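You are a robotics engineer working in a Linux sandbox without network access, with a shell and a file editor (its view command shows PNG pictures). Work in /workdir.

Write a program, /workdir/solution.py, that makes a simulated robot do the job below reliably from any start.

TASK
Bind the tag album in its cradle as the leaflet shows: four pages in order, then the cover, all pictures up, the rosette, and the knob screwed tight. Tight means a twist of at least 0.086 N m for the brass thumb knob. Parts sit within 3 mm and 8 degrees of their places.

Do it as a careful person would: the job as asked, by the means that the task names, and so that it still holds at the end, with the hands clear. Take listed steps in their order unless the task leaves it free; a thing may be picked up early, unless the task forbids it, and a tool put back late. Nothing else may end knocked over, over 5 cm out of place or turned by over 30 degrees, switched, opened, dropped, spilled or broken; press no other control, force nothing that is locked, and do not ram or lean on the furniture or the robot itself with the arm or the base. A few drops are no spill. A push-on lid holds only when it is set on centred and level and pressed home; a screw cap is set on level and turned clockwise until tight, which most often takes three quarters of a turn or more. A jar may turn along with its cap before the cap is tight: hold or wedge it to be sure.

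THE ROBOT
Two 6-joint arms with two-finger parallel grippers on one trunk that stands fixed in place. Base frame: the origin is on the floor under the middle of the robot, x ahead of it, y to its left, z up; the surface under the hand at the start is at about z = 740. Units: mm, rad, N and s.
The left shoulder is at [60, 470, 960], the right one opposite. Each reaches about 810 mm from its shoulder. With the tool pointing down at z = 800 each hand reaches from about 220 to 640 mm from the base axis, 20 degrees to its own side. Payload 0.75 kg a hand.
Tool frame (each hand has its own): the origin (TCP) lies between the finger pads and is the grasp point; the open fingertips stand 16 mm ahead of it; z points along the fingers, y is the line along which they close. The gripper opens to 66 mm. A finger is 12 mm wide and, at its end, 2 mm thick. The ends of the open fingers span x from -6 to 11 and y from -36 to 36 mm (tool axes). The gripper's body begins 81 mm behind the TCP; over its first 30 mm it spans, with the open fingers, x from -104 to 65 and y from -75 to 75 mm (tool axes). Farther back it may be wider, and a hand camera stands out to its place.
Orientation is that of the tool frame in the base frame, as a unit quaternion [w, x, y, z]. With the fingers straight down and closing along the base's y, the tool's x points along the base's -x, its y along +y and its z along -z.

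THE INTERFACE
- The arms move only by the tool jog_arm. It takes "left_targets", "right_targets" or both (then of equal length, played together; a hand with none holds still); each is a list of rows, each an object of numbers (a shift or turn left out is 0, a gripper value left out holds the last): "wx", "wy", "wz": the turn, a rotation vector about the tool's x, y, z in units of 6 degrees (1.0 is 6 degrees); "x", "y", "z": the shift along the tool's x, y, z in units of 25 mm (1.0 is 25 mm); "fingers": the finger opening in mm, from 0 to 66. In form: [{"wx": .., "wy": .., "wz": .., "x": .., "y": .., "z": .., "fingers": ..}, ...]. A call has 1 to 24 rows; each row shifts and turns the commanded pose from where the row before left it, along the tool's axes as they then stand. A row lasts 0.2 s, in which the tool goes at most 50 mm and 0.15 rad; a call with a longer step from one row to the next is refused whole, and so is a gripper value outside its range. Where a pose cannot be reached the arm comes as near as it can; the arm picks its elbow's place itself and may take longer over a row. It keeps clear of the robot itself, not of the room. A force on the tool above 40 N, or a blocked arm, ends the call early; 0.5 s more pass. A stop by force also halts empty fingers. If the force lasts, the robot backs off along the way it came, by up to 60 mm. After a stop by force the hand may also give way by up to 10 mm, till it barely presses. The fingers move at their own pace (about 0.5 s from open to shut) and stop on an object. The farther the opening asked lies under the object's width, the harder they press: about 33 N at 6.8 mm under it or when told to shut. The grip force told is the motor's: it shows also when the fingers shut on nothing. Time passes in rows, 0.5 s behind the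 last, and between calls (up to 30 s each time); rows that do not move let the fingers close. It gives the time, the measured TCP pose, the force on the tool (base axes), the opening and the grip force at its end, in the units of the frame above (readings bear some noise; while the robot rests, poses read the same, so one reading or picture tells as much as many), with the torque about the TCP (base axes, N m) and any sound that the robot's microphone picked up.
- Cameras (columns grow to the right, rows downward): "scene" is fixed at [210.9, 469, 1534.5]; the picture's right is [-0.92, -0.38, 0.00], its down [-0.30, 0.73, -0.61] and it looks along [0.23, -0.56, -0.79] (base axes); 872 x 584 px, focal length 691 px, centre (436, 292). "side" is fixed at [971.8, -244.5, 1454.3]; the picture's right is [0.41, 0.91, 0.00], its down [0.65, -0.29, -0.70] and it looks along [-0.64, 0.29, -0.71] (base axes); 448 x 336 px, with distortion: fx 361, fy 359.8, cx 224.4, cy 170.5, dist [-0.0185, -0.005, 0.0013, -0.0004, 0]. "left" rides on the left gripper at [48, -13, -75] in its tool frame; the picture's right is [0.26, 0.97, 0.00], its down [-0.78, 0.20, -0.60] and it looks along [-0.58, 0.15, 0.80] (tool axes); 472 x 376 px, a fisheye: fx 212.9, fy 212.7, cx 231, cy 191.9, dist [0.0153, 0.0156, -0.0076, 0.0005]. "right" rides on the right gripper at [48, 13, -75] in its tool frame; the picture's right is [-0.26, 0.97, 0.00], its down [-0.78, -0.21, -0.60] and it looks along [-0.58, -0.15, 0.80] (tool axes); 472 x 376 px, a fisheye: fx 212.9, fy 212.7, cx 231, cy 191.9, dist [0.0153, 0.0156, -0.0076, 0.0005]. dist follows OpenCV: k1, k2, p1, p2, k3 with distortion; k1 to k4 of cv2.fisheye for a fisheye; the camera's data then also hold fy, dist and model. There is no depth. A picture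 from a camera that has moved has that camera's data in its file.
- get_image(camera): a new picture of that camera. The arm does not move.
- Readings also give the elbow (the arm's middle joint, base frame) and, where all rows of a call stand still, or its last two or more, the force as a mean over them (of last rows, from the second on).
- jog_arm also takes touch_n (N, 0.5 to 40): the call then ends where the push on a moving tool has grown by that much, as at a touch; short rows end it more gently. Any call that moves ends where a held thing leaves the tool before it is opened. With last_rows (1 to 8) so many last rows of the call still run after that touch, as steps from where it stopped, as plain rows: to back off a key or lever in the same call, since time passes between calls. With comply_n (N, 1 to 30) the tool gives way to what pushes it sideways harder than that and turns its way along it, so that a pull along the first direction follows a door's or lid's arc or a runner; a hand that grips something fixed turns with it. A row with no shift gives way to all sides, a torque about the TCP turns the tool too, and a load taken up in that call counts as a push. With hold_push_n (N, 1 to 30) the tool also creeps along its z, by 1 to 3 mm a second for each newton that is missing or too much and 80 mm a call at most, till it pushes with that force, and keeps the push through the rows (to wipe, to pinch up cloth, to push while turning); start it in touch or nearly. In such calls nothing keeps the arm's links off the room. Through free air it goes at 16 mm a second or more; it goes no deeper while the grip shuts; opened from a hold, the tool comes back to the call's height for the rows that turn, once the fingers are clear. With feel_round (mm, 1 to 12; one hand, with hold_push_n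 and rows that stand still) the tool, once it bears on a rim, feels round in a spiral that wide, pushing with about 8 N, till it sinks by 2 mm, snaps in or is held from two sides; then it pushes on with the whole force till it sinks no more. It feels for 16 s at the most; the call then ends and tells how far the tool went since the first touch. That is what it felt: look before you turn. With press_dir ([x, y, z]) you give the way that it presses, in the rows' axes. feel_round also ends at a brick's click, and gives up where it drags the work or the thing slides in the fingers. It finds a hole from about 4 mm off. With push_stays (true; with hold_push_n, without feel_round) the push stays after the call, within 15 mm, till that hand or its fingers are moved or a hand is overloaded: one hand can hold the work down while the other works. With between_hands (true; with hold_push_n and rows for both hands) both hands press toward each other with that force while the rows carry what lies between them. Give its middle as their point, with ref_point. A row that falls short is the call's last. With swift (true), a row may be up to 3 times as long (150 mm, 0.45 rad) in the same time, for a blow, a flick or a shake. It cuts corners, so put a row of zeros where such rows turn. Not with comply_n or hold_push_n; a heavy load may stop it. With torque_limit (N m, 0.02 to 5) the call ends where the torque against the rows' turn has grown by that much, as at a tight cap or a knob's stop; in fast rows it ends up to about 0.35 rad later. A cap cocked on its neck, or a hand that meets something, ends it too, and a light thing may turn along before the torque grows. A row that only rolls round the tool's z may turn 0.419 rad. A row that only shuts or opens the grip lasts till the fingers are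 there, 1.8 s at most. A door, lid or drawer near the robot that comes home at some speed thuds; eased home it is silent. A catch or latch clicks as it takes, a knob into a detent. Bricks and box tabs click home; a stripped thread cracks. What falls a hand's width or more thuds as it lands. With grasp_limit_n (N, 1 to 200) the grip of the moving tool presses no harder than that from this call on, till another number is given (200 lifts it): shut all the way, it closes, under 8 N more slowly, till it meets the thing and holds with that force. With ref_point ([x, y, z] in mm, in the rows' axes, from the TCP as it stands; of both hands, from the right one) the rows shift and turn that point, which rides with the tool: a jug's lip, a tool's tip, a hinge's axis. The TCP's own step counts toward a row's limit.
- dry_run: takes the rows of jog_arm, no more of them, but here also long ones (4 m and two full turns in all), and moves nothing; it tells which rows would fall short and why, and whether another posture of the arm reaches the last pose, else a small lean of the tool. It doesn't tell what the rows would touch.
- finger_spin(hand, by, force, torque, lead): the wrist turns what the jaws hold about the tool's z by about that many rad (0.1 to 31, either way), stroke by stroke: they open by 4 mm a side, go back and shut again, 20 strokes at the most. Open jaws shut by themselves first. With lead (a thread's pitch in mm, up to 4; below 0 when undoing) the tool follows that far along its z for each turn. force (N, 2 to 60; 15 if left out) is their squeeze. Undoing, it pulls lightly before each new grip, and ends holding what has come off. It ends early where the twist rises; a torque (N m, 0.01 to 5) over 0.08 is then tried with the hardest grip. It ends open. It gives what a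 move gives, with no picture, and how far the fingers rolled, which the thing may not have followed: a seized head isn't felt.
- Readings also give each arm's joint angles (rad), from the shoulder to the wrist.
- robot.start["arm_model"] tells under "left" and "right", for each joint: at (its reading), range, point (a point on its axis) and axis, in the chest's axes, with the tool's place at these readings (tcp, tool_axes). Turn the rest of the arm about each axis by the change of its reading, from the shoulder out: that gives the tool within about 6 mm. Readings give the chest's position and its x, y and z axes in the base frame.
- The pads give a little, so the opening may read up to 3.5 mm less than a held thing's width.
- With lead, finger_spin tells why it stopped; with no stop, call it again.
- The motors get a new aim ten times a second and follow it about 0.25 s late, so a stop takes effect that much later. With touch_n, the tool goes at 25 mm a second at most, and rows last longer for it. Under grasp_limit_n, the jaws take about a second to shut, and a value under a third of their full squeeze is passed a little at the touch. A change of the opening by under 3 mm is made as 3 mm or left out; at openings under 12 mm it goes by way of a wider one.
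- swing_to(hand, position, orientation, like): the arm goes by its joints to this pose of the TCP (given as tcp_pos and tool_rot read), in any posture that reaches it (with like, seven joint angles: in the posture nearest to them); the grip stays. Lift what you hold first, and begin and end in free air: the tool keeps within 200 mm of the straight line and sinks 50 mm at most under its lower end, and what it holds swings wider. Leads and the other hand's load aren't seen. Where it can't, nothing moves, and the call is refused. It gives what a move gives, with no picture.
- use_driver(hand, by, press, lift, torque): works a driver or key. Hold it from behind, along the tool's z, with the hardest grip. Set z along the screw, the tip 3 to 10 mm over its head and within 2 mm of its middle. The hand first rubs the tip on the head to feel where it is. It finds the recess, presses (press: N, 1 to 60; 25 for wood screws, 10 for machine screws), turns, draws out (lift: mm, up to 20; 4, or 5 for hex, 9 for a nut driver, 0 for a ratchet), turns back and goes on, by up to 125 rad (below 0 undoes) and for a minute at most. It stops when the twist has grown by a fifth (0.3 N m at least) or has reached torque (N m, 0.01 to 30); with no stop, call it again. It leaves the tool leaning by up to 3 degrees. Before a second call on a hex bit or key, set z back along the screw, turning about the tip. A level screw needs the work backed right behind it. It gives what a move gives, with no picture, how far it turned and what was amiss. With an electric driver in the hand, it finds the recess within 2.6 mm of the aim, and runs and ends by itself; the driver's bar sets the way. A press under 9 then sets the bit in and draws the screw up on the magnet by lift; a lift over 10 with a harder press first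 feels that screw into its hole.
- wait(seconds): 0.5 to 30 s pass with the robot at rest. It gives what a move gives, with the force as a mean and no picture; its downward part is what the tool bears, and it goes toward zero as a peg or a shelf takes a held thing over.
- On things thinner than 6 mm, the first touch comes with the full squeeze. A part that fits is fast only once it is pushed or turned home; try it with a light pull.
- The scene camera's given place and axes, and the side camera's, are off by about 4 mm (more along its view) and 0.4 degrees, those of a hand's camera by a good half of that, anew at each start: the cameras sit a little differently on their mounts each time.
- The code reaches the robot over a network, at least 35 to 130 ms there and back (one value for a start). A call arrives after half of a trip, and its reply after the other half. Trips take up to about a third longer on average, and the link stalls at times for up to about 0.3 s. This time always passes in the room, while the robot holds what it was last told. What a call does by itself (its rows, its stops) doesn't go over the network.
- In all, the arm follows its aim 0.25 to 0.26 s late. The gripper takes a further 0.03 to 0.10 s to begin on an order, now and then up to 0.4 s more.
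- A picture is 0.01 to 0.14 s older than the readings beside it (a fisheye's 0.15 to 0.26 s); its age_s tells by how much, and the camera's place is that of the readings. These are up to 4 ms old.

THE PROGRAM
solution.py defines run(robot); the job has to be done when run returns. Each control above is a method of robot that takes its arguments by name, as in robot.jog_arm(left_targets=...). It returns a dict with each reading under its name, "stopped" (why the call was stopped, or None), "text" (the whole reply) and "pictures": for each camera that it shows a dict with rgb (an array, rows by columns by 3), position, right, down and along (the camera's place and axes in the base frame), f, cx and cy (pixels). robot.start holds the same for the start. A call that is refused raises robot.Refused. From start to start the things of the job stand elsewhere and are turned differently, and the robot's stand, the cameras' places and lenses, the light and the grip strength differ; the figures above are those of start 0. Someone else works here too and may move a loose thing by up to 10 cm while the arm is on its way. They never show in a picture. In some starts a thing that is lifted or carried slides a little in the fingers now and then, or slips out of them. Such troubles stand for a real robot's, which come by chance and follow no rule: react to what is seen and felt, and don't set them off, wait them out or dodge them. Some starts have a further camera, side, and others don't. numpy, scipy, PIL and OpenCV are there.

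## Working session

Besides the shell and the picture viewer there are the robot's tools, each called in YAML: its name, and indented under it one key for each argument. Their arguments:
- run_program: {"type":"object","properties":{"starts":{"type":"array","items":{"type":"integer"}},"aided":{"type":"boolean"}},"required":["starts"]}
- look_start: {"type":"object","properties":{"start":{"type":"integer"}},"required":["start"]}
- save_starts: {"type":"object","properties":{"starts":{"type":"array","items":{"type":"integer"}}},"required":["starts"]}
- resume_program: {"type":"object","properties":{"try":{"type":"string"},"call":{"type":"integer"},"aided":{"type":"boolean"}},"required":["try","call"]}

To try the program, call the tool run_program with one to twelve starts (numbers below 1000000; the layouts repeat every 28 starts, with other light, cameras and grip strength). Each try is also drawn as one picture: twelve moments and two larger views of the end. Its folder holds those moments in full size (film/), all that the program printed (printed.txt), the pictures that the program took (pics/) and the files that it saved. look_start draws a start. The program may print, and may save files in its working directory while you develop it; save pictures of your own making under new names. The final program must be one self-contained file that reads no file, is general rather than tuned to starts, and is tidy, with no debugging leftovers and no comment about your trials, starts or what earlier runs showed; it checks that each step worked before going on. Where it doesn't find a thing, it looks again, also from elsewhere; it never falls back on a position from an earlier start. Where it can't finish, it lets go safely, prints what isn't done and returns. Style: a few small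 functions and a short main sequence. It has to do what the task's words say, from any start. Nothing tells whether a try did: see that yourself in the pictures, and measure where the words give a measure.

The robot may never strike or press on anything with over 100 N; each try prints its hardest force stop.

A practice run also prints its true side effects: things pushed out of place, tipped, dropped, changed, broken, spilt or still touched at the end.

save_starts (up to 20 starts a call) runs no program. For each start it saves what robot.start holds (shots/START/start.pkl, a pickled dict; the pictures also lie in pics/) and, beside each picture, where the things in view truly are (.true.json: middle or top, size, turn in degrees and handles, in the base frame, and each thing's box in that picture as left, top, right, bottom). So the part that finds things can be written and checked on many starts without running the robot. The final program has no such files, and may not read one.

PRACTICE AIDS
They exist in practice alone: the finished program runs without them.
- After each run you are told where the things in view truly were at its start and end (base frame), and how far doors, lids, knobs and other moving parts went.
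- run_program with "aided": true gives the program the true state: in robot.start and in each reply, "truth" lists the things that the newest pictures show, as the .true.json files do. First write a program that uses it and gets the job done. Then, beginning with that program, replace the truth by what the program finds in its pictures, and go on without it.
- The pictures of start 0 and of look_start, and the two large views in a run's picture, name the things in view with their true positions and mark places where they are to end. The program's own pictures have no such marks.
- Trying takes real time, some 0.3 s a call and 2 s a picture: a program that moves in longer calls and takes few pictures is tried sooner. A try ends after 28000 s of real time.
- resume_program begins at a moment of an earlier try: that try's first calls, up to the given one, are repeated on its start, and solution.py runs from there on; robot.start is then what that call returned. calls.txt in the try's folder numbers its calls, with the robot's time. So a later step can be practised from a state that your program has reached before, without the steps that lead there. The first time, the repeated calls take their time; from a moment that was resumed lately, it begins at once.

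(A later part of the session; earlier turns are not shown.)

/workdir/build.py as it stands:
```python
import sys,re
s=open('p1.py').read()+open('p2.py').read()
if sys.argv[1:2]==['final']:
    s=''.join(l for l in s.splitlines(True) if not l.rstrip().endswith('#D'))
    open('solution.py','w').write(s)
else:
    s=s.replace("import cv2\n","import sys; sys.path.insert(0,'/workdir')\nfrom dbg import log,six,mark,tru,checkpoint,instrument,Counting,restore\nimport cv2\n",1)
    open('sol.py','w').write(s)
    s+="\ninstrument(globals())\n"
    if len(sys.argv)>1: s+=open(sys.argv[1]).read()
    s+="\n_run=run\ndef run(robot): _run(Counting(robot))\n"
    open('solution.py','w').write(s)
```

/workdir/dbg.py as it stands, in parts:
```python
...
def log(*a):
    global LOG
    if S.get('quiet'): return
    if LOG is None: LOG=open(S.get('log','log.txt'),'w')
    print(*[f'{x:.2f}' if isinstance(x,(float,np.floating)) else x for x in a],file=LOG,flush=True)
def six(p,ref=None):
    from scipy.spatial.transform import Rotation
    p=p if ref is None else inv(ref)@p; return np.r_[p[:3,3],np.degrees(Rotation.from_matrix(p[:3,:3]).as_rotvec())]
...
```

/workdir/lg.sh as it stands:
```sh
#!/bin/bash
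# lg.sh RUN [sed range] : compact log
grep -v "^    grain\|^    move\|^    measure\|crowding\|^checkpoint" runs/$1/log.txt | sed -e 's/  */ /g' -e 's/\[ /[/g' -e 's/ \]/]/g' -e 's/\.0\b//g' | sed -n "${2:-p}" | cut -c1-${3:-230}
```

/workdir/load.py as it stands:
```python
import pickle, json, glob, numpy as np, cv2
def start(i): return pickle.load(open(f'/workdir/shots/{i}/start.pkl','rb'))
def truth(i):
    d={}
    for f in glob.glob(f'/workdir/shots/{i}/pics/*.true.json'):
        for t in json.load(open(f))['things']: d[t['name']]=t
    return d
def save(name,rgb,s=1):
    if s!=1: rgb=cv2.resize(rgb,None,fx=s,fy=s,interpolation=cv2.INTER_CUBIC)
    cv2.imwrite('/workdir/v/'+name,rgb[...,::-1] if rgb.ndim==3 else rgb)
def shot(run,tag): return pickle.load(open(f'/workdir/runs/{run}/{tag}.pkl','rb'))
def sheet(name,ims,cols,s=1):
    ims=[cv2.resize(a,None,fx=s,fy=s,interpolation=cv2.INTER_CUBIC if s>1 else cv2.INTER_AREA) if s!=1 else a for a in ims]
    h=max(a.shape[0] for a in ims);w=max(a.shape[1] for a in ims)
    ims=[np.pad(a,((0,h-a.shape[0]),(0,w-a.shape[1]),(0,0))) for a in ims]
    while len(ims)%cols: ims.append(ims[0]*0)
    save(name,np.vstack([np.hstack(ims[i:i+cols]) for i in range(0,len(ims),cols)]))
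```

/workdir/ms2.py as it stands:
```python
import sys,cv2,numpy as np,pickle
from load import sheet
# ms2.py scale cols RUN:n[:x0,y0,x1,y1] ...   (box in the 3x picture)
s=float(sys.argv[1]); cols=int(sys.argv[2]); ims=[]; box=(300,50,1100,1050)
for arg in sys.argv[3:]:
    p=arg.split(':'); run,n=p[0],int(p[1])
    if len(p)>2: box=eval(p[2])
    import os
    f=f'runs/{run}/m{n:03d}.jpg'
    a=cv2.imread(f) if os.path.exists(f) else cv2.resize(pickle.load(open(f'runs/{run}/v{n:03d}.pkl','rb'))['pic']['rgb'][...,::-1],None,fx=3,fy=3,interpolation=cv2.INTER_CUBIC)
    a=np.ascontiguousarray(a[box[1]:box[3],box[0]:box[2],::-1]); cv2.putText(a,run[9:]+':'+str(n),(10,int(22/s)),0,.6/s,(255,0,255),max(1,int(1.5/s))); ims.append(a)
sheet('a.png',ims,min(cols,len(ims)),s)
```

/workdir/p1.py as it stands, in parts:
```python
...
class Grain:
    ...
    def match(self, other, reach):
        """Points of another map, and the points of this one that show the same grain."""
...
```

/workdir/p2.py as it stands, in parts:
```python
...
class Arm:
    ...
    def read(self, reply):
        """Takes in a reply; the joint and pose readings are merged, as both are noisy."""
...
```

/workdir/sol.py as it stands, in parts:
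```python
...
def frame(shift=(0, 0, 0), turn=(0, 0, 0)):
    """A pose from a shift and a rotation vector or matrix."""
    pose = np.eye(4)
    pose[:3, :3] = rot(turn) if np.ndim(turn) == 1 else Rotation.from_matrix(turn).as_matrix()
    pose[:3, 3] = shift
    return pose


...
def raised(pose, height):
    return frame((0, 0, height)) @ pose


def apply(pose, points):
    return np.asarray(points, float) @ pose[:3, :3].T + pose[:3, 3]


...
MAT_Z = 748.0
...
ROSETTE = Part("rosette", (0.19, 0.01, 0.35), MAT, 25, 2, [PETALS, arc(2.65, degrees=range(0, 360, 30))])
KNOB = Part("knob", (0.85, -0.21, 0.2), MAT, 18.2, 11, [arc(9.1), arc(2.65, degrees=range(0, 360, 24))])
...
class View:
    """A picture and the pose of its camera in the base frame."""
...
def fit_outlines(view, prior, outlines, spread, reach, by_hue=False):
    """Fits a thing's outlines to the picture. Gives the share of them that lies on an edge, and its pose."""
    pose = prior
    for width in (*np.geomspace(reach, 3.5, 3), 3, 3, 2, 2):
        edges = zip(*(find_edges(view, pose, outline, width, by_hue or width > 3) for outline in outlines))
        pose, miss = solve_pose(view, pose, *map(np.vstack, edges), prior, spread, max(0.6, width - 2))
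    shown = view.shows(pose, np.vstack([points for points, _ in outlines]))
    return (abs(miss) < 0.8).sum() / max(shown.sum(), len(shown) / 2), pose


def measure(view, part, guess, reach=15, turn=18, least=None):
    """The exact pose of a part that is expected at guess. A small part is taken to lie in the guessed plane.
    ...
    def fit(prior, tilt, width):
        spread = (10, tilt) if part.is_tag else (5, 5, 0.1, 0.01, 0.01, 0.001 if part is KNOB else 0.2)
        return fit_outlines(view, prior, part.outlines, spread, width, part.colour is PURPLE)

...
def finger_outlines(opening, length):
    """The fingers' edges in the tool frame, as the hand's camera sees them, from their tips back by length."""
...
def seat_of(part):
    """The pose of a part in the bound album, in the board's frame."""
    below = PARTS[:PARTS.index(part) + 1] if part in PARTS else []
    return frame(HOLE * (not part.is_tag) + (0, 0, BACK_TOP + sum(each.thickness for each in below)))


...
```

```bash
cd /workdir; ./lg.sh 026_start30 | sed -n '/===== knob/,$p' | cut -c1-200
```

```text
===== knob 399.10
 find knob scene 0.43 [80. 223. 12. 0. 0. 0.]
 find knob side 0.53 [-64. -31. 12. 0. 0. 0.]
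 find knob left 0.83 [-57. -32. 12. 0. 0. 0.]
 crossing [-61.6 -47.8 10.6]
 sink [1.9 -2.8 17.9] | [0.7 -0.4 14.7] [0.9 -0.9 14.5] [0.1 -1.5 13.3] [-0.1 -2.1 12.4] lag 8.25
 grip 0.00 0.40 [-0.1 1.2 6.9] depth -2.33
TROUBLE the fingers missed the knob
 crossing [-0. 44.5 38.4]
 on post [-0. 0.5 -2.4]
 T ('thumb kno', [377, -27, 753], 162, 0)
 sink [0.3 -1. 14.3] | [-1.3 0.1 9.2] [-1.6 0.8 5.5] [0.5 0.4 1.4] [0.6 0.3 1.3] [0.6 0.1 0.9] lag 2.26
 arrived [0.9 -0.3 -0.3]
TROUBLE the fingers missed the knob
 find knob left 0.83 [-57. -32. 12. 0. 0. 0.]
 crossing [-61.6 -47.1 11.6]
 sink | [-0.8 0.1 14.4] [-0.9 1.3 8.9] [0.2 -0.2 5.3] [0.9 -1.1 3.6] [0.3 -0.1 0.1] lag 1.79
 grip 17.90 16.40 [-0.6 1.1 -2.3] depth -3.72
 mouth [-4.9 -0.8 68.9] [-0. -0.2 0.]
 sink | [-0.1 0.5 6.8] [0.5 -0.2 5.3] [0.5 -0.3 3.] [1.6 -1.4 2.9] [0.9 -1. 1.9] [-0. -0.6 -0.4] lag 4.70
 mouth [0.2 0.3 43.8] [-0.2 0.5 -0.2]
 centred 3 [-0.2 -0.1 0.5]
 sink [-0.4 0.1 5.3] [0.9 -0.8 5.2] [0.7 -0.7 4.1] [-0.4 -0.3 0.8] lag 2.34
 mouth [0.1 -0.2 36.] [-0.3 0.9 -0.1]
 crossing [0.7 44.1 45.7]
 on post [0.7 0.1 4.9]
 T ('thumb kno', [441, 63, 788], 163, 0)
 sink | [-0.4 -0.3 10.6] [-0.2 -0.5 8.9] [0.2 -0.8 7.2] [0.4 0.3 4.3] [-0.3 0.1 0.1] lag 1.52
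 arrived [0.2 -0.4 -0.2]
 stroke 0.13 0.04 False turn 2.99 [-0.2 -0.5 -0.2] [-0.2 -1.5 32.5] 17.40 23.20
 T ('e washer', [441, 63, 777], -91, 0) ('thumb kno', [441, 63, 788], -6, 0) ('back cove', [440, 19, 774], -91, 0)
 stroke 0.13 0.04 False turn 2.99 [-0.5 -0.8 0.6] [-0. -1.6 33.1] 17.60 23.00
 T ('e washer', [441, 63, 777], -92, 0) ('thumb kno', [441, 63, 787], -180, 0) ('back cove', [440, 19, 774], -91, 0)
 centred 4 [0.3 -0.1 -1.2]
 stroke 0.13 0.04 False turn 2.99 [0. -0.3 -1.1] [-0.1 -2. 31.7] 17.90 22.70
 T ('e washer', [441, 63, 777], -92, 0) ('thumb kno', [441, 63, 787], 9, 0) ('back cove', [440, 19, 774], -91, 0)
 stroke 0.13 0.04 False turn 2.99 [0.2 -0.6 -0.9] [-0.1 -1.6 32.2] 17.90 22.40
 T ('e washer', [442, 63, 777], -92, 0) ('thumb kno', [441, 63, 786], -161, 0) ('back cove', [440, 19, 774], -92, 0)
 stroke 0.13 0.04 False turn 2.99 [-0.3 -0.7 -0.2] [0.1 -1.6 32.5] 17.40 22.80
 T ('e washer', [441, 63, 777], -92, 0) ('thumb kno', [441, 63, 786], 30, 0) ('back cove', [440, 19, 774], -92, 0)
 stroke 0.13 0.04 False turn 2.99 [-0.1 -0.4 -0.3] [-0.2 -2. 32.2] 17.60 23.00
 T ('e washer', [441, 63, 777], -92, 0) ('thumb kno', [442, 63, 786], -143, 0) ('back cove', [440, 19, 774], -92, 0)
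 stroke 0.13 0.04 False turn 2.99 [-0.4 -0. -1.2] [-0.2 -1.8 31.7] 17.90 23.00
 T ('e washer', [442, 63, 777], -92, 0) ('thumb kno', [441, 63, 785], 46, 0) ('back cove', [440, 19, 774], -91, 0)
 stroke 0.13 0.04 False turn 2.99 [-0.1 0.4 -1.1] [0.1 -1.7 31.5] 17.90 23.60
 T ('e washer', [442, 63, 777], -92, 0) ('thumb kno', [442, 63, 785], -123, 0) ('back cove', [440, 19, 774], -92, 0)
 stroke 0.13 0.04 False turn 2.99 [-0.2 -0.2 -0.6] [0.1 -1.4 32.5] 17.40 22.90
 T ('e washer', [441, 63, 777], -92, 0) ('thumb kno', [441, 63, 785], 68, 0) ('back cove', [440, 19, 775], -92, 0)
 stroke 0.13 0.04 False turn 2.99 [-0.1 -0.7 0.3] [0.1 -1.5 32.6] 17.60 23.10
 T ('e washer', [442, 62, 777], -92, 0) ('thumb kno', [442, 63, 784], -107, 0) ('back cove', [440, 19, 774], -92, 0)
 stroke 0.13 0.04 False turn 2.99 [-0.5 0.7 -1.] [-0.4 -2. 31.9] 17.90 23.70
 T ('e washer', [441, 63, 777], -91, 0) ('thumb kno', [441, 63, 784], 83, 0) ('back cove', [441, 19, 774], -91, 0)
 stroke 0.13 0.04 False turn 2.99 [-0.9 0.7 -1.7] [-0.5 -1.8 31.1] 17.90 22.40
 T ('e washer', [441, 63, 777], -91, 0) ('thumb kno', [441, 63, 783], -87, 0) ('back cove', [440, 19, 774], -91, 0)
 sink | [1.4 -1.7 15.4] [1.6 -1.3 12.7] [-0.5 0.8 6.9] [-0.7 1.2 4.1] [1.3 -1. 1.1] [0.5 -0.4 0.5] lag 0.79
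 arrived [0.7 -0. 0.6]
 stroke 0.13 0.04 True turn 1.88 [0.4 -0.5 0.9] [1.2 -1.8 33.2] 17.40 23.20
 T ('e washer', [442, 62, 777], -93, 0) ('thumb kno', [442, 62, 783], 168, 0) ('back cove', [440, 18, 774], -92, 0)
 centred 5 [-0.7 -0.4 0.2]
 stroke 0.03 0.17 True turn 0.61 [-0.6 -0.6 0.4] [1.4 0.1 33.3] 17.60 23.20
 T ('e washer', [442, 62, 777], -93, 0) ('thumb kno', [442, 62, 783], 136, 0) ('back cove', [440, 18, 774], -92, 0)
 stroke 0.03 0.17 True turn 0.60 [-0.1 -0.2 -0.] [1.1 -0.1 32.9] 17.40 23.20
 T ('e washer', [442, 62, 777], -93, 0) ('thumb kno', [442, 62, 783], 135, 0) ('back cove', [440, 18, 775], -92, 0)
 stroke 0.03 0.17 True turn 0.06 [-0.1 -0.5 0.3] [0.7 0.6 33.5] 17.60 23.50
 T ('e washer', [442, 62, 777], -93, 0) ('thumb kno', [442, 62, 783], 135, 0) ('back cove', [440, 18, 774], -92, 0)
 sink | [0.7 -1.4 13.2] [-0.5 -0. 9.6] [0. 0.8 6.1] [0.4 0.1 3.7] [0.6 -0.1 1.4] [1.8 -1.5 1.4] [1.2 -1.8 1.] [0.2 -0.2 -0.3] lag 3.37
 arrived [-0. -0.6 -0.1]
 stroke 0.03 0.11 False turn 0.69 [0.1 -0.5 0.1] [-0.3 -1. 31.6] 17.40 23.00
 T ('e washer', [443, 62, 777], -93, 0) ('thumb kno', [442, 62, 783], 133, 0) ('back cove', [441, 18, 774], -92, 0)
TROUBLE the knob does not withstand the twist
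 crossing [0.5 43.8 39.1]
 on post [0.5 -0.2 -1.7]
 T ('thumb kno', [442, 62, 783], 133, 0)
 sink | [-0.9 0.1 10.] [-1. -0.4 7.2] [-0.8 0.1 3.9] [0.1 -0.2 -1.4] lag 0
 arrived [-0.3 0.2 -1.7]
 stroke 0.13 0.04 True turn 0.02 [-0.4 0.2 -1.4] [0.9 1.1 31.7] 17.60 22.70
 T ('e washer', [443, 62, 777], -93, 0) ('thumb kno', [442, 62, 783], 131, 0) ('back cove', [441, 18, 774], -92, 0)
 stroke 0.03 0.17 True turn 0.07 [-0.2 0. -1.1] [0.7 1. 31.3] 17.40 22.40
 T ('e washer', [443, 62, 777], -93, 0) ('thumb kno', [442, 62, 783], 131, 0) ('back cove', [441, 18, 774], -92, 0)
 sink | [0.7 0.1 12.4] [-1.1 2.2 5.9] [0.4 0.8 1.4] [0.6 0.6 0.9] lag 0.89
 arrived [0.8 0.7 0.8]
 stroke 0.03 0.17 True turn 0.12 [0.7 0.7 0.8] [1.4 1. 33.9] 17.60 22.80
 T ('e washer', [443, 62, 777], -93, 0) ('thumb kno', [442, 62, 783], 130, 0) ('back cove', [441, 18, 774], -92, 0)
 sink | [-1.8 1.3 8.8] [-0.4 0.1 4.6] [0.9 -1.4 3.9] [-1. 0.7 -0.] lag 1.36
 arrived [-0.5 0.3 -0.1]
 stroke 0.03 0.17 True turn 0.10 [-0.5 0.3 -0.1] [1. 0.8 33.] 17.60 22.90
 T ('e washer', [443, 62, 777], -93, 0) ('thumb kno', [442, 62, 783], 130, 0) ('back cove', [441, 18, 774], -92, 0)
 centred 3 [0.3 0.1 -0.9]
 stroke 0.03 0.11 True turn 0.10 [-0. 0.1 -0.1] [1. 0.7 32.7] 17.60 22.70
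 T ('e washer', [443, 62, 777], -93, 0) ('thumb kno', [442, 62, 783], 130, 0) ('back cove', [441, 18, 774], -92, 0)
 crossing [0.4 43.8 39.3]
 on post [0.4 -0.2 -1.5]
 T ('thumb kno', [442, 62, 783], 130, 0)
 recognise front cover [0. 6.7]
 seated [0.3 -0.2 -0.4 -0.2 0.7 -0.9] hole [0.5 -0.2 -0.5] tail [-0.1 -0.2 -0.3]
 T ('front cov', [441, 18, 774], -92, 0) ('back cove', [441, 18, 774], -92, 0)
===== return 909.40
 sink | [1.3 0.4 18.9] [0.1 0. 13.9] [-1. 0. 10.4] [-1.3 0.1 5.6] [1.3 -0.3 2.8] [1. 0.3 0.2] lag 1.35
 slid [-42.5 62.7 0.] hand [0.1 0.4 -0.2] [5.4, 16.2, -3.6] 7.70
 slid [-31.5 41.5 0.] hand [0.2 0.3 -0.2] [5.2, 14.4, -4.7] 7.70
 slid [-19.1 20.7 0.] hand [0.2 0.2 -0.2] [3.1, 12.5, -2.8] 7.70
 slid [-2.2 0.2 0.] hand [0.2 0.1 -0.2] [-17.4, -3.3, 5.8] 7.70
```

```bash
cd /workdir && ./lg.sh 026_start13 | sed -n '/===== rosette/,/===== knob/p' | cut -c1-200; grep -n "measure rosette\|TROUBLE" runs/026_start13/log.txt | cut -c1-140
```

```text
===== rosette 459.80
 find rosette scene 0.29 [47. -238. 12. 0. 0. 0.]
 find rosette side 0.79 [-101. -60. 12. 0. 0. 0.]
TROUBLE the rosette is not where it was expected
 crossing [-0.2 55.9 44.8]
 on post [-0.2 11.9 15.]
 T ('e washer', [342, -36, 759], -90, 0)
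 find rosette side 0.44 [-113. -164. 12. 0. 0. 0.]
 find rosette left 0.42 [-135. 156. 12. 0. 0. 0.]
 find rosette right 0.40 [-37. 25. 12. 0. 0. 0.]
 find rosette left 0.42 [-33. 158. 12. 0. 0. 0.]
 find rosette right 0.40 [-37. 29. 12. 0. 0. 0.]
 find rosette scene 0.29 [46. -238. 12. 0. 0. 0.]
TROUBLE the rosette is not where it was expected
 crossing [-0.7 50.7 25.8]
 on post [-0.7 6.7 -4.]
 T ('e washer', [342, -36, 759], -90, 0)
 find rosette left 0.42 [-135. 156. 12. 0. 0. 0.]
 find rosette right 0.40 [-37. 25. 12. 0. 0. 0.]
 find rosette left 0.42 [-33. 158. 12. 0. 0. 0.]
 find rosette right 0.41 [-37. 29. 12. 0. 0. 0.]
 find rosette scene 0.30 [46. -238. 12. 0. 0. 0.]
 find rosette side 0.45 [24. -164. 12. 0. 0. 0.]
TROUBLE the rosette is not where it was expected
 crossing [-5.4 53.5 14.2]
 on post [-5.4 9.5 -15.6]
 T ('e washer', [342, -36, 759], -90, 0)
 find rosette right 0.89 [-105. -64. 12. 0. 0. 0.]
 crossing [-101. -58.5 8.7]
 sink | [-0.6 0.8 13.9] [1. -0.1 11.7] [0.4 -1.4 9.] [-0. -0.5 5.5] [-0.6 1.1 1.4] [-0. 0.4 -0.4] lag 1.19
 grip 24.10 16.30 [1.1 0.6 -0.3] depth -1.56
 mouth [-3.9 -0.6 65.4] [-0.5 0.1 -1.7]
 sink | [0.2 0. 10.8] [0.4 0.4 8.3] [1.2 0.1 6.] [1.4 0.1 4.] [0.7 -0.5 1.] [0.3 -1.2 1.3] [0.6 -0. -0.5] lag 1.08
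 mouth [0.8 -0.3 45.3] [-0. 0.3 0.]
 centred 0 [-0.3 0.1 4.]
 sink [-0.6 0.5 8.4] [-1.2 0.3 6.] [0.4 -1. 4.9] [0.8 -0.8 3.7] [0.8 -0.7 3.4] [0.7 -0.8 3.1] [0.7 -1. 2.9] [0.3 0.1 0.3] lag 6.36
 mouth [0.3 0.2 35.1] [0.3 0.7 -0.5]
 crossing [0.5 43.8 29.7]
 on post [0.5 -0.2 -0.1]
 T ('e washer', [443, 67, 777], -94, 0)
===== knob 647.50
289:    measure rosette v55 first 0.74 best 0.78 [ 3.1  1.3  0.   0.1  0.1 -1.3]
292:    measure rosette v56 first 0.57 best 0.62 [ 0.2 -0.5  0.   0.1 -0.   1.8]
293:TROUBLE the rosette is not where it was expected
297:    measure rosette v57 first 0.21 best 0.38 [ -3.5   8.6  -0.   -0.   -0.  -20. ]
300:    measure rosette v58 first 0.35 best 0.44 [ -0.7   8.    0.   -0.   -0.  -17.9]
321:    measure rosette v63 first 0.34 best 0.44 [ 0.3  4.8 -0.   0.  -0.  21.9]
322:TROUBLE the rosette is not where it was expected
326:    measure rosette v64 first 0.32 best 0.35 [-0.5  5.3  0.   0.  -0.  22.1]
329:    measure rosette v65 first 0.41 best 0.44 [-1.5  0.4 -0.  -0.   0.   3.3]
349:    measure rosette v70 first 0.26 best 0.35 [-5.2 -6.5 -0.   0.  -0.   6.4]
350:TROUBLE the rosette is not where it was expected
354:    measure rosette v71 first 0.35 best 0.49 [ 0.1  3.9 -0.   0.1 -0.  -9.4]
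357:    measure rosette v72 first 0.31 best 0.41 [ -2.6  -1.6   0.    0.1  -0.  -19.7]
367:    measure rosette v74 first 0.29 best 0.82 [7.7 5.3 0.  0.2 0.2 3.4]
370:    measure rosette v75 first 0.91 best 0.91 [-0.5  0.   0.   0.1  0.1 -3.5]
376:    measure rosette v76 first 0.51 best 0.51 [ 0.3 -0.5  0.   0.   0.   5. ]
380:    measure rosette v77 first 0.49 best 0.49 [0.1 0.3 0.  0.  0.  0.6]
383:    measure rosette v78 first 0.55 best 0.55 [ 0.3  0.8  0.   0.   0.  -1.8]
388:    measure rosette v79 first 0.52 best 0.54 [ 0.1 -0.2  0.   0.   0.   0.2]
393:    measure rosette v80 first 0.49 best 0.49 [ 0.1  0.2  0.   0.   0.  -0.6]
398:    measure rosette v81 first 0.99 best 0.99 [ 1.4 -1.   0.  -0.   0.  -4. ]
401:    measure rosette v82 first 1.00 best 1.00 [-0.5 -0.3  0.   0.   0.1 -0.4]
```

```bash
cd /workdir && grep -v "^    move\|crowding\|^checkpoint" runs/026_start17/log.txt | sed -n '1,/===== green/p' | sed -e 's/  */ /g' | cut -c1-200
```

```text
left mount 0.78 [ 1.1 0.6 2.3 -0. 0. 0. ]
right mount 0.82 [ 0.6 2.2 -1.1 0. 0. -0. ]
 find back cover scene 0.69 [-44. 84. 15. 0. 0. 3.]
 measure back cover v1 first 0.95 best 0.95 [-0.5 -0.5 2.9 0.2 -0.4 -1.5]
 measure back cover v2 first 0.97 best 0.97 [-0.7 0.5 -0.2 0. -0.3 0.2]
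 grain v1 tiles 199 miss 0.04 [ 0. -0.1 -0. 0.1 -0.3 0.1]
 grain v1 tiles 198 miss 0.02 [-0. 0. -0. -0. -0. 0.]
 levelled [-0.6 0.6 -0.2 -0.4 -0.4 0.2]
left offsets [-12.5 -5.6 19.9 -2. -29.2 47.2] board [ 7.4 2.8 -0. -0. 0. -0.5]
 grain v3 tiles 150 miss 0.03 [-0.3 0.4 -0.4 -0. -0. -0.1]
 grain v4 tiles 166 miss 0.04 [-0.3 0.6 -0. 0.1 0.1 0.1]
 sink | [ 0. -1.1 19.3] [ 0.3 -1.5 18. ] [-0.3 -0.2 13.6] [-0.5 0.6 8.3] [-1.4 0.2 3.9] [-1.9 0.7 -0.9] lag 0
 grain v5 tiles 128 miss 0.04 [-0.3 0.3 -0.1 0.1 -0.1 -0.4]
 slid [-13.3 -22.5 0. ] hand [-0.3 -0.2 -0.6] [-5.8, 16.6, 3.7] 7.80
 grain v6 tiles 135 miss 0.03 [ 0.2 -0.2 -0. 0.1 -0.1 -0.4]
 slid [-20.3 -26. 0. ] hand [-0.5 -0.2 -0.7] [16.6, -6.7, -5.3] 7.80
 find back cover scene 0.60 [-21.4 -26.9 15. 0. 0. -3. ]
 find back cover side 0.66 [-16.3 -43.2 15. 0. 0. 12. ]
 measure back cover v7 first 0.97 best 0.97 [-0.2 0.4 -0.3 -0.5 0.4 0.7]
 measure back cover v8 first 0.94 best 0.94 [ 4.3 -0.5 -1.8 1.2 0.4 -9. ]
 grain v7 tiles 176 miss 0.03 [-0. 0.2 -0.4 -0.1 0. 0.1]
 grain v7 tiles 178 miss 0.03 [-0. -0. -0. 0. -0. -0.]
 levelled [-1.8 2.5 -1.8 0.9 0.7 0. ]
left offsets [-40.1 -3.2 11.6 -79.5 -66.6 256.9] board [33.9 23.8 -0. -0. 0. -2.4]
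 measure back cover v9 first 0.93 best 0.93 [ 0.3 -0.7 3.1 1.5 -3.1 -1.1]
 measure back cover v10 first 0.95 best 0.95 [ 0.9 0.9 -1.2 -1.5 -1.2 -0.2]
 grain v9 tiles 148 miss 0.08 [-0.1 -0. 0.1 0.4 -0.5 -0. ]
 grain v9 tiles 150 miss 0.03 [-0. -0. -0. -0. -0. -0.]
 levelled [ 9.3 4.5 -1.2 -2. -1.6 -0.1]
right offsets [ -6.8 16.7 -19.7 68.8 134.6 -199. ] board [-34.1 19.8 -0. -0. -0. -1.9]
 find pink page scene 0.52 [-145. -147. 12. 0. 0. -24.]
 find pink page side 0.46 [ 13. 195. 12. 0. 0. -18.]
 find pink page left 0.83 [ -75. -137. 12. 0. 0. 0.]
 measure pink page v12 first 0.32 best 0.51 [ 36.3 -26.9 2. 0.8 -14.7 6.8]
TROUBLE the pink page is not where it was expected
 grain v13 tiles 195 miss 0.02 [ 1.9 0.3 -0.2 0.1 -0.3 0.1]
 measure pink page v13 first 0.61 best 0.64 [ 0.1 -1.7 -2. 4. 1.5 -0.1]
 recognise pink page [-0. -0. -0.1 -0.8 4.6]
 find pink page side 0.46 [ 13. 195. 12. 0. 0. -18.]
 find pink page left 0.42 [ 13. 237. 12. 0. 0. -6.]
 find pink page right 0.72 [-149. -167. 12. 0. 0. 0.]
 measure pink page v16 first 0.32 best 1.00 [-33.1 20. 1.1 0.1 0.6 -2.5]
 recognise pink page [7.5 0.8 0.7 0.8 2.4]
 measure pink page v17 first 0.56 best 1.00 [-3.5 16.5 1.6 1.4 0.1 -0.1]
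 sink | [ 4.2 -12.8 10.8] [ 1.8 -10.7 7.2] [ 0.6 -8.5 2.8] [-0.4 -6.8 0.4] lag 0.42
 grip 53.00 16.30 [ 0.4 -6.5 0.2] depth -7.30
 measure pink page v18 first 1.00 best 1.00 [-1.1 2.9 1.4 1.1 -0.8 -0.5]
 grain v19 tiles 137 miss 0.03 [-3.5 -3.1 -0.2 -0.2 1. 0.2]
 measure pink page v19 first 0.96 best 0.96 [-0.4 -0.3 -0.6 0.2 -0.1 -0. ]
 mouth [ 0.8 1. 62.8] [-2.3 -0.9 -0.3]
 sink | [1.2 0.9 5.8] [1.5 0.3 4.8] [-0.3 -0.8 1.2] [-0.1 -0.8 -1.2] lag 0
 grain v20 tiles 159 miss 0.03 [-0.5 0.5 0.8 0.5 0.2 -0. ]
 measure pink page v20 first 0.98 best 0.98 [ 0. 0. 0. -0.1 0.2 0. ]
 mouth [ 0.1 -0.9 42.8] [-3.1 1. -0. ]
 centred 3 [0.2 0.3 2.9]
 sink [ 0.6 -0.1 8.5] [0.4 0.1 7.9] [-0.3 -0.9 4.7] [1.5 0.7 4.7] [0.6 0.7 3.6] [-0.7 -0.4 1. ] lag 4.00
 grain v21 tiles 158 miss 0.03 [ 0.2 0.8 0.1 0.2 0. -0. ]
 measure pink page v21 first 0.99 best 0.99 [ 0. -0. 0. 0. -0. 0.]
 mouth [-1.2 -1. 34.7] [-3.2 1.3 0.1]
 sink [-0.1 -1. 9.8] [-0.3 -0. 7.6] [-0.1 -0.2 6. ] [ 0.7 -0.6 3. ] [ 0.7 -0.7 1.5] [ 0.5 -0.7 -0.2] lag 0.28
 grain v22 tiles 199 miss 0.02 [ 0. -0. 0.1 -0.1 0. 0. ]
 measure pink page v22 first 0.88 best 0.89 [-0.4 -0.9 -0.5 1. -0.2 0.1]
 recognise pink page [ 7.9 0.2 0.2 -0.4 2.3]
 seated [-0.4 -0.9 -0.5 1. -0.2 0.1] hole [-0.4 -0.9 0.3] tail [-0.4 -0.9 -1. ]
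 T ('ag page', [423.0, 7.0, 764.0], -91.0, 0) ('back cove', [423.0, 7.0, 774.0], -91.0, 0)
===== green page 166.70
```

```bash
cd /workdir && cat > t30.py <<'E'
import re,glob,sys
for f in sorted(glob.glob(f'runs/{sys.argv[1]}_*/log.txt')):
    L=open(f).read().split('\n'); o=[]; tot=0; last=None
    for i,l in enumerate(L):
        m=re.match(r'  stroke (\S+) (\S+) (\w+) turn (\S+)',l)
        t=re.search(r"'thumb kno', \[[^\]]*\], (\S+),",l)
        if t:
            y=float(t[1]); d=0 if last is None else (last-y+20)%360-20; last=y; tot+=d
            if o and o[-1][-1] is None: o[-1][-1]=d
        if m: o.append([m[2],m[3][0],m[4],None])
    g=re.findall(r'\] (\S+) (\S+)\n        T \(.e washer',open(f).read())
    print(f[5:-8],len(o),'tot',tot,g[-1] if g else '',' '.join(f'{a}{b}{c}>{d}' for a,b,c,d in o if b=='T' or a!='0.04'))
E
python3 t30.py 026; python3 t30.py 023; grep -h offsets runs/02[0136]_*/log.txt | sed -e 's/  */ /g' | awk '{print}' | python3 -c "
import sys,re,numpy as np
R=np.array([[float(x) for x in re.findall(r'-?\d+\.\d*',l)] for l in sys.stdin]); np.set_printoptions(precision=1,suppress=True)
print(len(R));print(np.percentile(abs(R),[50,90,97,100],axis=0))"
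```

```text
026_start1 17 tot 2189.0 ('17.40', '29.30') 0.04T2.29>134.0 0.17T0.65>15.0 0.17F0.69>3.0 0.17T0.09>1.0 0.11T0.06>-1.0
026_start10 17 tot 2194.0 ('17.20', '28.60') 0.04T2.01>109.0 0.17F0.69>25.0 0.17T0.06>2.0 0.17T0.29>10.0 0.11T0.26>1.0
026_start13 17 tot 2191.0 ('17.40', '24.00') 0.04T2.20>131.0 0.17T0.60>10.0 0.17F0.69>3.0 0.17F0.69>1.0 0.11T0.59>1.0
026_start17 17 tot 2113.0 ('17.20', '33.00') 0.04T0.66>38.0 0.17T0.65>21.0 0.17T0.08>3.0 0.17T0.09>0.0 0.11T0.08>1.0
026_start19 17 tot 2181.0 ('17.50', '21.00') 0.04T2.22>113.0 0.17F0.69>17.0 0.17T0.16>6.0 0.17T0.18>1.0 0.11T0.13>-1.0
026_start3 17 tot 2192.0 ('17.00', '30.20') 0.04T2.14>125.0 0.17T0.64>25.0 0.17F0.69>6.0 0.17T0.10>-1.0 0.11T0.06>1.0
026_start30 22 tot 2192.0 ('17.60', '22.70') 0.04T1.88>105.0 0.17T0.61>32.0 0.17T0.60>1.0 0.17T0.06>0.0 0.11F0.69>2.0 0.04T0.02>2.0 0.17T0.07>0.0 0.17T0.12>1.0 0.17T0.10>0.0 0.11T0.10>0.0
026_start32 17 tot 2182.0 ('17.20', '24.70') 0.04T2.20>119.0 0.17F0.69>18.0 0.17T0.06>2.0 0.17T0.09>0.0 0.11T0.05>0.0
026_start33 17 tot 2192.0 ('17.20', '26.80') 0.04T1.78>105.0 0.17F0.69>16.0 0.17T0.36>14.0 0.17T0.37>1.0 0.11T0.32>0.0
026_start34 17 tot 2190.0 ('17.30', '26.10') 0.04T1.92>116.0 0.17T0.57>30.0 0.17T0.66>4.0 0.17T0.07>2.0 0.11T0.03>0.0
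026_start35 17 tot 2189.0 ('17.30', '27.00') 0.04T2.05>116.0 0.17T0.56>19.0 0.17F0.69>8.0 0.17T0.08>0.0 0.11T0.04>0.0
026_start9 17 tot 2192.0 ('17.20', '25.40') 0.04T1.89>103.0 0.17F0.69>31.0 0.17T0.29>12.0 0.17T0.27>0.0 0.11T0.26>1.0
023_start1 27 tot 2180.0 ('17.70', '28.90') 0.04T2.18>128.0 0.17F0.30>1.0 0.17F0.30>0.0 0.17F0.30>0.0 0.11F0.30>1.0 0.04T0.33>2.0 0.17F0.30>1.0 0.17F0.30>1.0 0.17F0.30>0.0 0.11F0.30>1.0 0.04T0.02>-1.0 0.17F0.30>1.0 0.17F0.30>2.0 0.17F0.30>1.0 0.11T-0.01>0.0
023_start10 17 tot 2117.0 ('17.00', '28.60') 0.04T1.04>55.0 0.17F0.30>15.0 0.17T0.21>4.0 0.17T0.24>2.0 0.11T0.20>0.0
023_start12 17 tot 2183.0 ('17.80', '33.20') 0.04T2.23>127.0 0.17F0.30>13.0 0.17F0.30>1.0 0.17F0.30>0.0 0.11T0.01>0.0
023_start13 0 tot 0  
023_start16 17 tot 2186.0 ('17.10', '32.50') 0.04T1.74>99.0 0.17F0.30>13.0 0.17F0.30>13.0 0.17F0.30>17.0 0.11T0.17>0.0
023_start17 0 tot 0  
023_start19 27 tot 2178.0 ('17.80', '20.90') 0.04T2.18>129.0 0.17F0.30>1.0 0.17F0.30>1.0 0.17F0.30>1.0 0.11F0.30>0.0 0.04T0.02>-4.0 0.17F0.30>2.0 0.17F0.30>1.0 0.17F0.30>1.0 0.11F0.30>0.0 0.04T0.36>3.0 0.17F0.30>1.0 0.17F0.30>2.0 0.17F0.30>3.0 0.11T0.01>0.0
023_start3 32 tot 2175.0 ('17.90', '30.50') 0.04T2.07>110.0 0.17F0.30>4.0 0.17F0.30>1.0 0.17F0.30>0.0 0.11F0.30>1.0 0.04T0.02>-5.0 0.17F0.30>3.0 0.17F0.30>1.0 0.17F0.30>1.0 0.11F0.30>0.0 0.04T0.01>-4.0 0.17F0.30>2.0 0.17F0.30>1.0 0.17F0.30>1.0 0.11F0.30>0.0 0.04T0.30>1.0 0.17F0.30>1.0 0.17F0.30>1.0 0.17F0.30>1.0 0.11T0.01>0.0
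023_start5 17 tot 2187.0 ('17.30', '33.00') 0.04T2.11>120.0 0.17F0.30>13.0 0.17F0.30>1.0 0.17F0.30>0.0 0.11T0.24>0.0
023_start6 27 tot 2191.0 ('17.30', '27.30') 0.04T1.58>89.0 0.17F0.30>16.0 0.17F0.30>1.0 0.17F0.30>0.0 0.11F0.30>1.0 0.04T0.24>-2.0 0.17F0.30>2.0 0.17F0.30>1.0 0.17F0.30>0.0 0.11F0.30>1.0 0.04T0.40>5.0 0.17F0.30>5.0 0.17F0.30>6.0 0.17T0.05>1.0 0.11T0.08>1.0
023_start8 17 tot 2182.0 ('17.20', '32.70') 0.04T1.70>97.0 0.17F0.30>17.0 0.17T0.09>5.0 0.17F0.30>16.0 0.11T0.23>0.0
023_start9 0 tot 0  
103
[[ 12.7   4.7   4.7  27.7  21.5  24.8   5.9   3.4   0.    0.    0.    0.2]
 [ 28.    9.7  14.2  79.5  58.8  61.3  11.7   8.6   0.    0.    0.    0.5]
 [ 37.9  16.7  21.2  93.8  76.3 142.6  32.7  10.3   0.    0.    0.    1.9]
 [ 42.4  43.4  89.8 102.5 159.2 256.9  48.6  23.8   0.    0.    0.    2.4]]
```

```bash
cd /workdir && python3 ms2.py 1.0 2 026_start13:55 026_start13:56 026_start13:75 026_start13:76; ls runs/026_start17/pics | head -30
```

```text
000_left.json
000_left.png
000_right.json
000_right.png
000_scene.json
000_scene.png
000_side.json
000_side.png
004_scene.json
004_scene.png
007_left.json
007_left.png
011_left.json
011_left.png
014_left.json
014_left.png
018_left.json
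018_left.png
030_left.json
030_left.png
033_left.json
033_left.png
039_scene.json
039_scene.png
040_side.json
040_side.png
043_left.json
043_left.png
047_left.json
047_left.png
```

View /workdir/v/a.png

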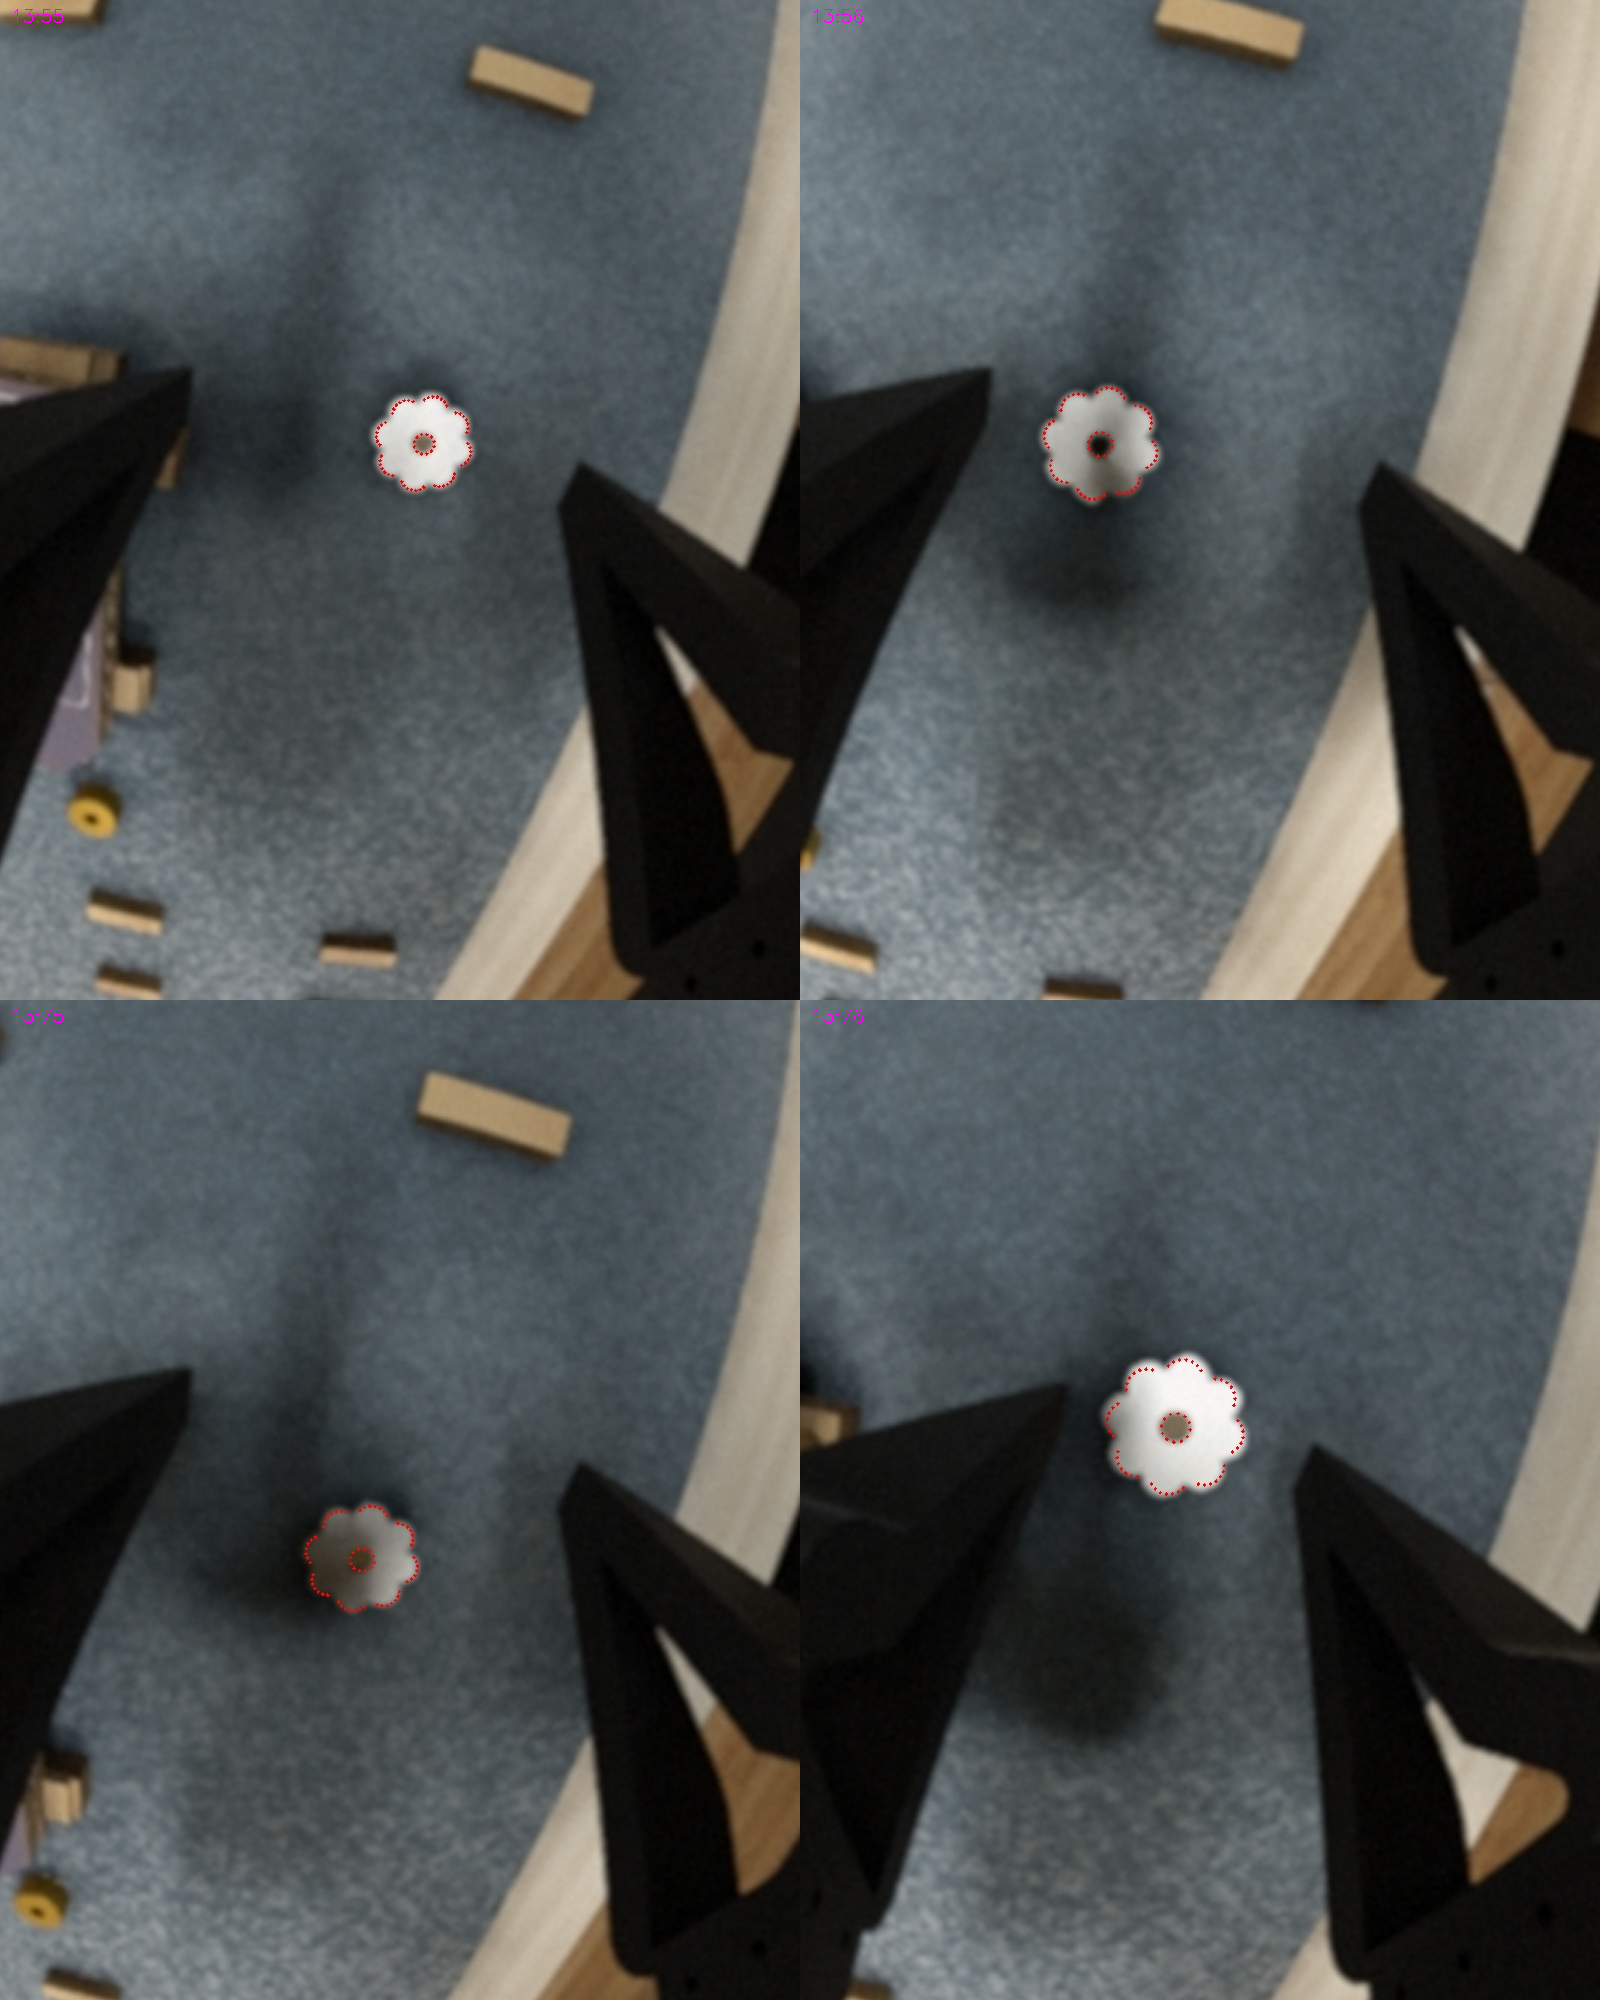

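View /workdir/runs/026_start17/pics/040_side.png

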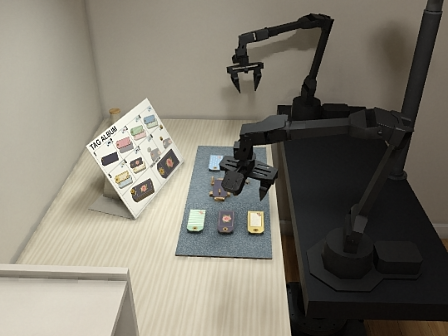

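```bash
cd /workdir && cat > t31.py <<'E'
import re,glob,pickle,dbg,time,sys
from multiprocessing import Pool
dbg.S['quiet']=1
import sol
from sol import *
cv2.setNumThreads(1)
jobs=[]
for f in sorted(glob.glob('runs/02[36]_*/log.txt')):
    L=[l for l in open(f).read().split('\n') if not l.startswith(('    move','    grain','    recog','    crowd'))]
    stage='';done=False
    for i,l in enumerate(L):
        if l.startswith('====='): stage=l.split()[1]
        m=re.match(r'    measure (.*) v(\d+) first (\S+) best (\S+)',l)
        if not m: continue
        nxt=' '.join(L[i+1:i+4])
        if m[1] in('rosette','knob'):
            post='on post' in nxt
            jobs.append((f[:-8],int(m[2]),m[1],'post' if post else 'free',float(m[4])))
            if m[1]=='rosette' and post: jobs.append((f[:-8],int(m[2]),'knob','falsepost',0))
        if m[1]=='front cover' and stage=='front' and 'seated' in L[i+1]:
            jobs+=[(f[:-8],int(m[2]),n,'falsepost',0) for n in('rosette','knob')]
def go(j):
    d=pickle.load(open(f'{j[0]}/v{j[1]:03d}.pkl','rb')); 
    if d['opening']<60: return None
    v=View(d['pic'],d['pose'],[apply(d['tool'],p) for p,_ in finger_outlines(d['opening'],80)]); p={'rosette':ROSETTE,'knob':KNOB}[j[2]]
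    if j[3]=='free': g=frame(d['tool'][:3,3]*(1,1,0)+(0,0,MAT_Z+11)); r=40
    else: g=d['board']@raised(seat_of(p),2.8); r=6
    o=[]; sol.log=lambda *a:o.append(a)
    try: P=measure(v,p,g,r,18,0.01)
    except Trouble: return None
    return j,float(o[0][0].split()[-1]),six(P,g)
R=[r for r in Pool(6).map(go,jobs) if r]
np.set_printoptions(precision=2)
for n in('rosette','knob'):
    for k in('free','post','falsepost'):
        s=np.array(sorted(r[1] for r in R if r[0][2:4]==(n,k))); print(n,k,len(s),s[:14],s[-8:])
E
python3 t31.py; sed -i 's/(5, 5, 0.1, 0.01, 0.01, 0.001 if/(5, 5, 2, 0.01, 0.01, 0.001 if/' sol.py; python3 t31.py; python3 build.py;  sed -i 's/return (abs(miss) < 0.8)/return (abs(miss) < 1.2)/' sol.py; python3 t31.py; python3 build.py
```

```text
rosette free 62 [0.35 0.38 0.41 0.44 0.44 0.44 0.44 0.44 0.46 0.46 0.47 0.47 0.49 0.62] [1. 1. 1. 1. 1. 1. 1. 1.]
rosette post 56 [0.32 0.32 0.34 0.38 0.38 0.38 0.39 0.41 0.43 0.46 0.93 0.94 0.94 0.94] [0.96 0.96 0.96 0.97 0.97 0.99 0.99 1.  ]
rosette falsepost 29 [0.32 0.38 0.38 0.38 0.38 0.4  0.4  0.4  0.41 0.41 0.43 0.43 0.43 0.43] [0.46 0.47 0.47 0.47 0.49 0.49 0.5  0.51]
knob free 48 [0.38 0.53 0.84 0.87 0.89 0.91 0.98 0.98 1.   1.   1.   1.   1.   1.  ] [1. 1. 1. 1. 1. 1. 1. 1.]
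knob post 88 [0.36 0.38 0.4  0.4  0.4  0.4  0.42 0.44 0.44 0.44 0.44 0.47 0.47 0.47] [0.8  0.82 0.82 0.82 0.84 0.84 0.87 0.87]
knob falsepost 85 [0.29 0.29 0.31 0.31 0.31 0.31 0.33 0.33 0.33 0.33 0.33 0.33 0.33 0.33] [0.42 0.44 0.44 0.44 0.44 0.44 0.44 0.49]
rosette free 62 [0.38 0.4  0.41 0.43 0.43 0.43 0.43 0.44 0.44 0.44 0.46 0.46 0.47 0.99] [1. 1. 1. 1. 1. 1. 1. 1.]
rosette post 56 [0.32 0.35 0.35 0.35 0.38 0.4  0.41 0.42 0.43 0.47 0.92 0.93 0.94 0.94] [0.96 0.96 0.96 0.97 0.97 0.99 1.   1.  ]
rosette falsepost 29 [0.37 0.38 0.4  0.4  0.41 0.41 0.41 0.43 0.43 0.43 0.43 0.43 0.43 0.44] [0.47 0.49 0.49 0.49 0.5  0.5  0.51 0.51]
knob free 48 [0.38 0.53 0.84 0.87 0.91 0.93 0.98 0.98 0.98 1.   1.   1.   1.   1.  ] [1. 1. 1. 1. 1. 1. 1. 1.]
knob post 88 [0.38 0.4  0.4  0.42 0.44 0.44 0.44 0.47 0.47 0.49 0.49 0.51 0.51 0.53] [0.82 0.84 0.84 0.84 0.84 0.87 0.87 0.91]
knob falsepost 85 [0.27 0.27 0.27 0.29 0.31 0.31 0.31 0.33 0.33 0.33 0.33 0.33 0.33 0.33] [0.44 0.44 0.44 0.44 0.44 0.47 0.47 0.51]
rosette free 62 [0.43 0.47 0.5  0.5  0.51 0.53 0.53 0.54 0.54 0.56 0.6  0.62 0.65 0.78] [1. 1. 1. 1. 1. 1. 1. 1.]
rosette post 56 [0.4  0.41 0.43 0.44 0.44 0.47 0.49 0.5  0.53 0.6  0.94 0.94 0.94 0.95] [0.97 0.99 0.99 0.99 1.   1.   1.   1.  ]
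rosette falsepost 29 [0.44 0.44 0.47 0.47 0.47 0.49 0.49 0.5  0.51 0.51 0.53 0.53 0.53 0.53] [0.56 0.57 0.57 0.59 0.59 0.59 0.6  0.6 ]
knob free 48 [0.49 0.67 0.84 0.98 1.   1.   1.   1.   1.   1.   1.   1.   1.   1.  ] [1. 1. 1. 1. 1. 1. 1. 1.]
knob post 88 [0.4  0.47 0.47 0.49 0.53 0.53 0.56 0.56 0.56 0.58 0.58 0.58 0.6  0.6 ] [0.89 0.89 0.89 0.89 0.89 0.89 0.93 0.96]
knob falsepost 85 [0.36 0.36 0.36 0.38 0.38 0.38 0.38 0.38 0.4  0.4  0.4  0.4  0.4  0.4 ] [0.53 0.53 0.53 0.53 0.56 0.58 0.6  0.62]
```

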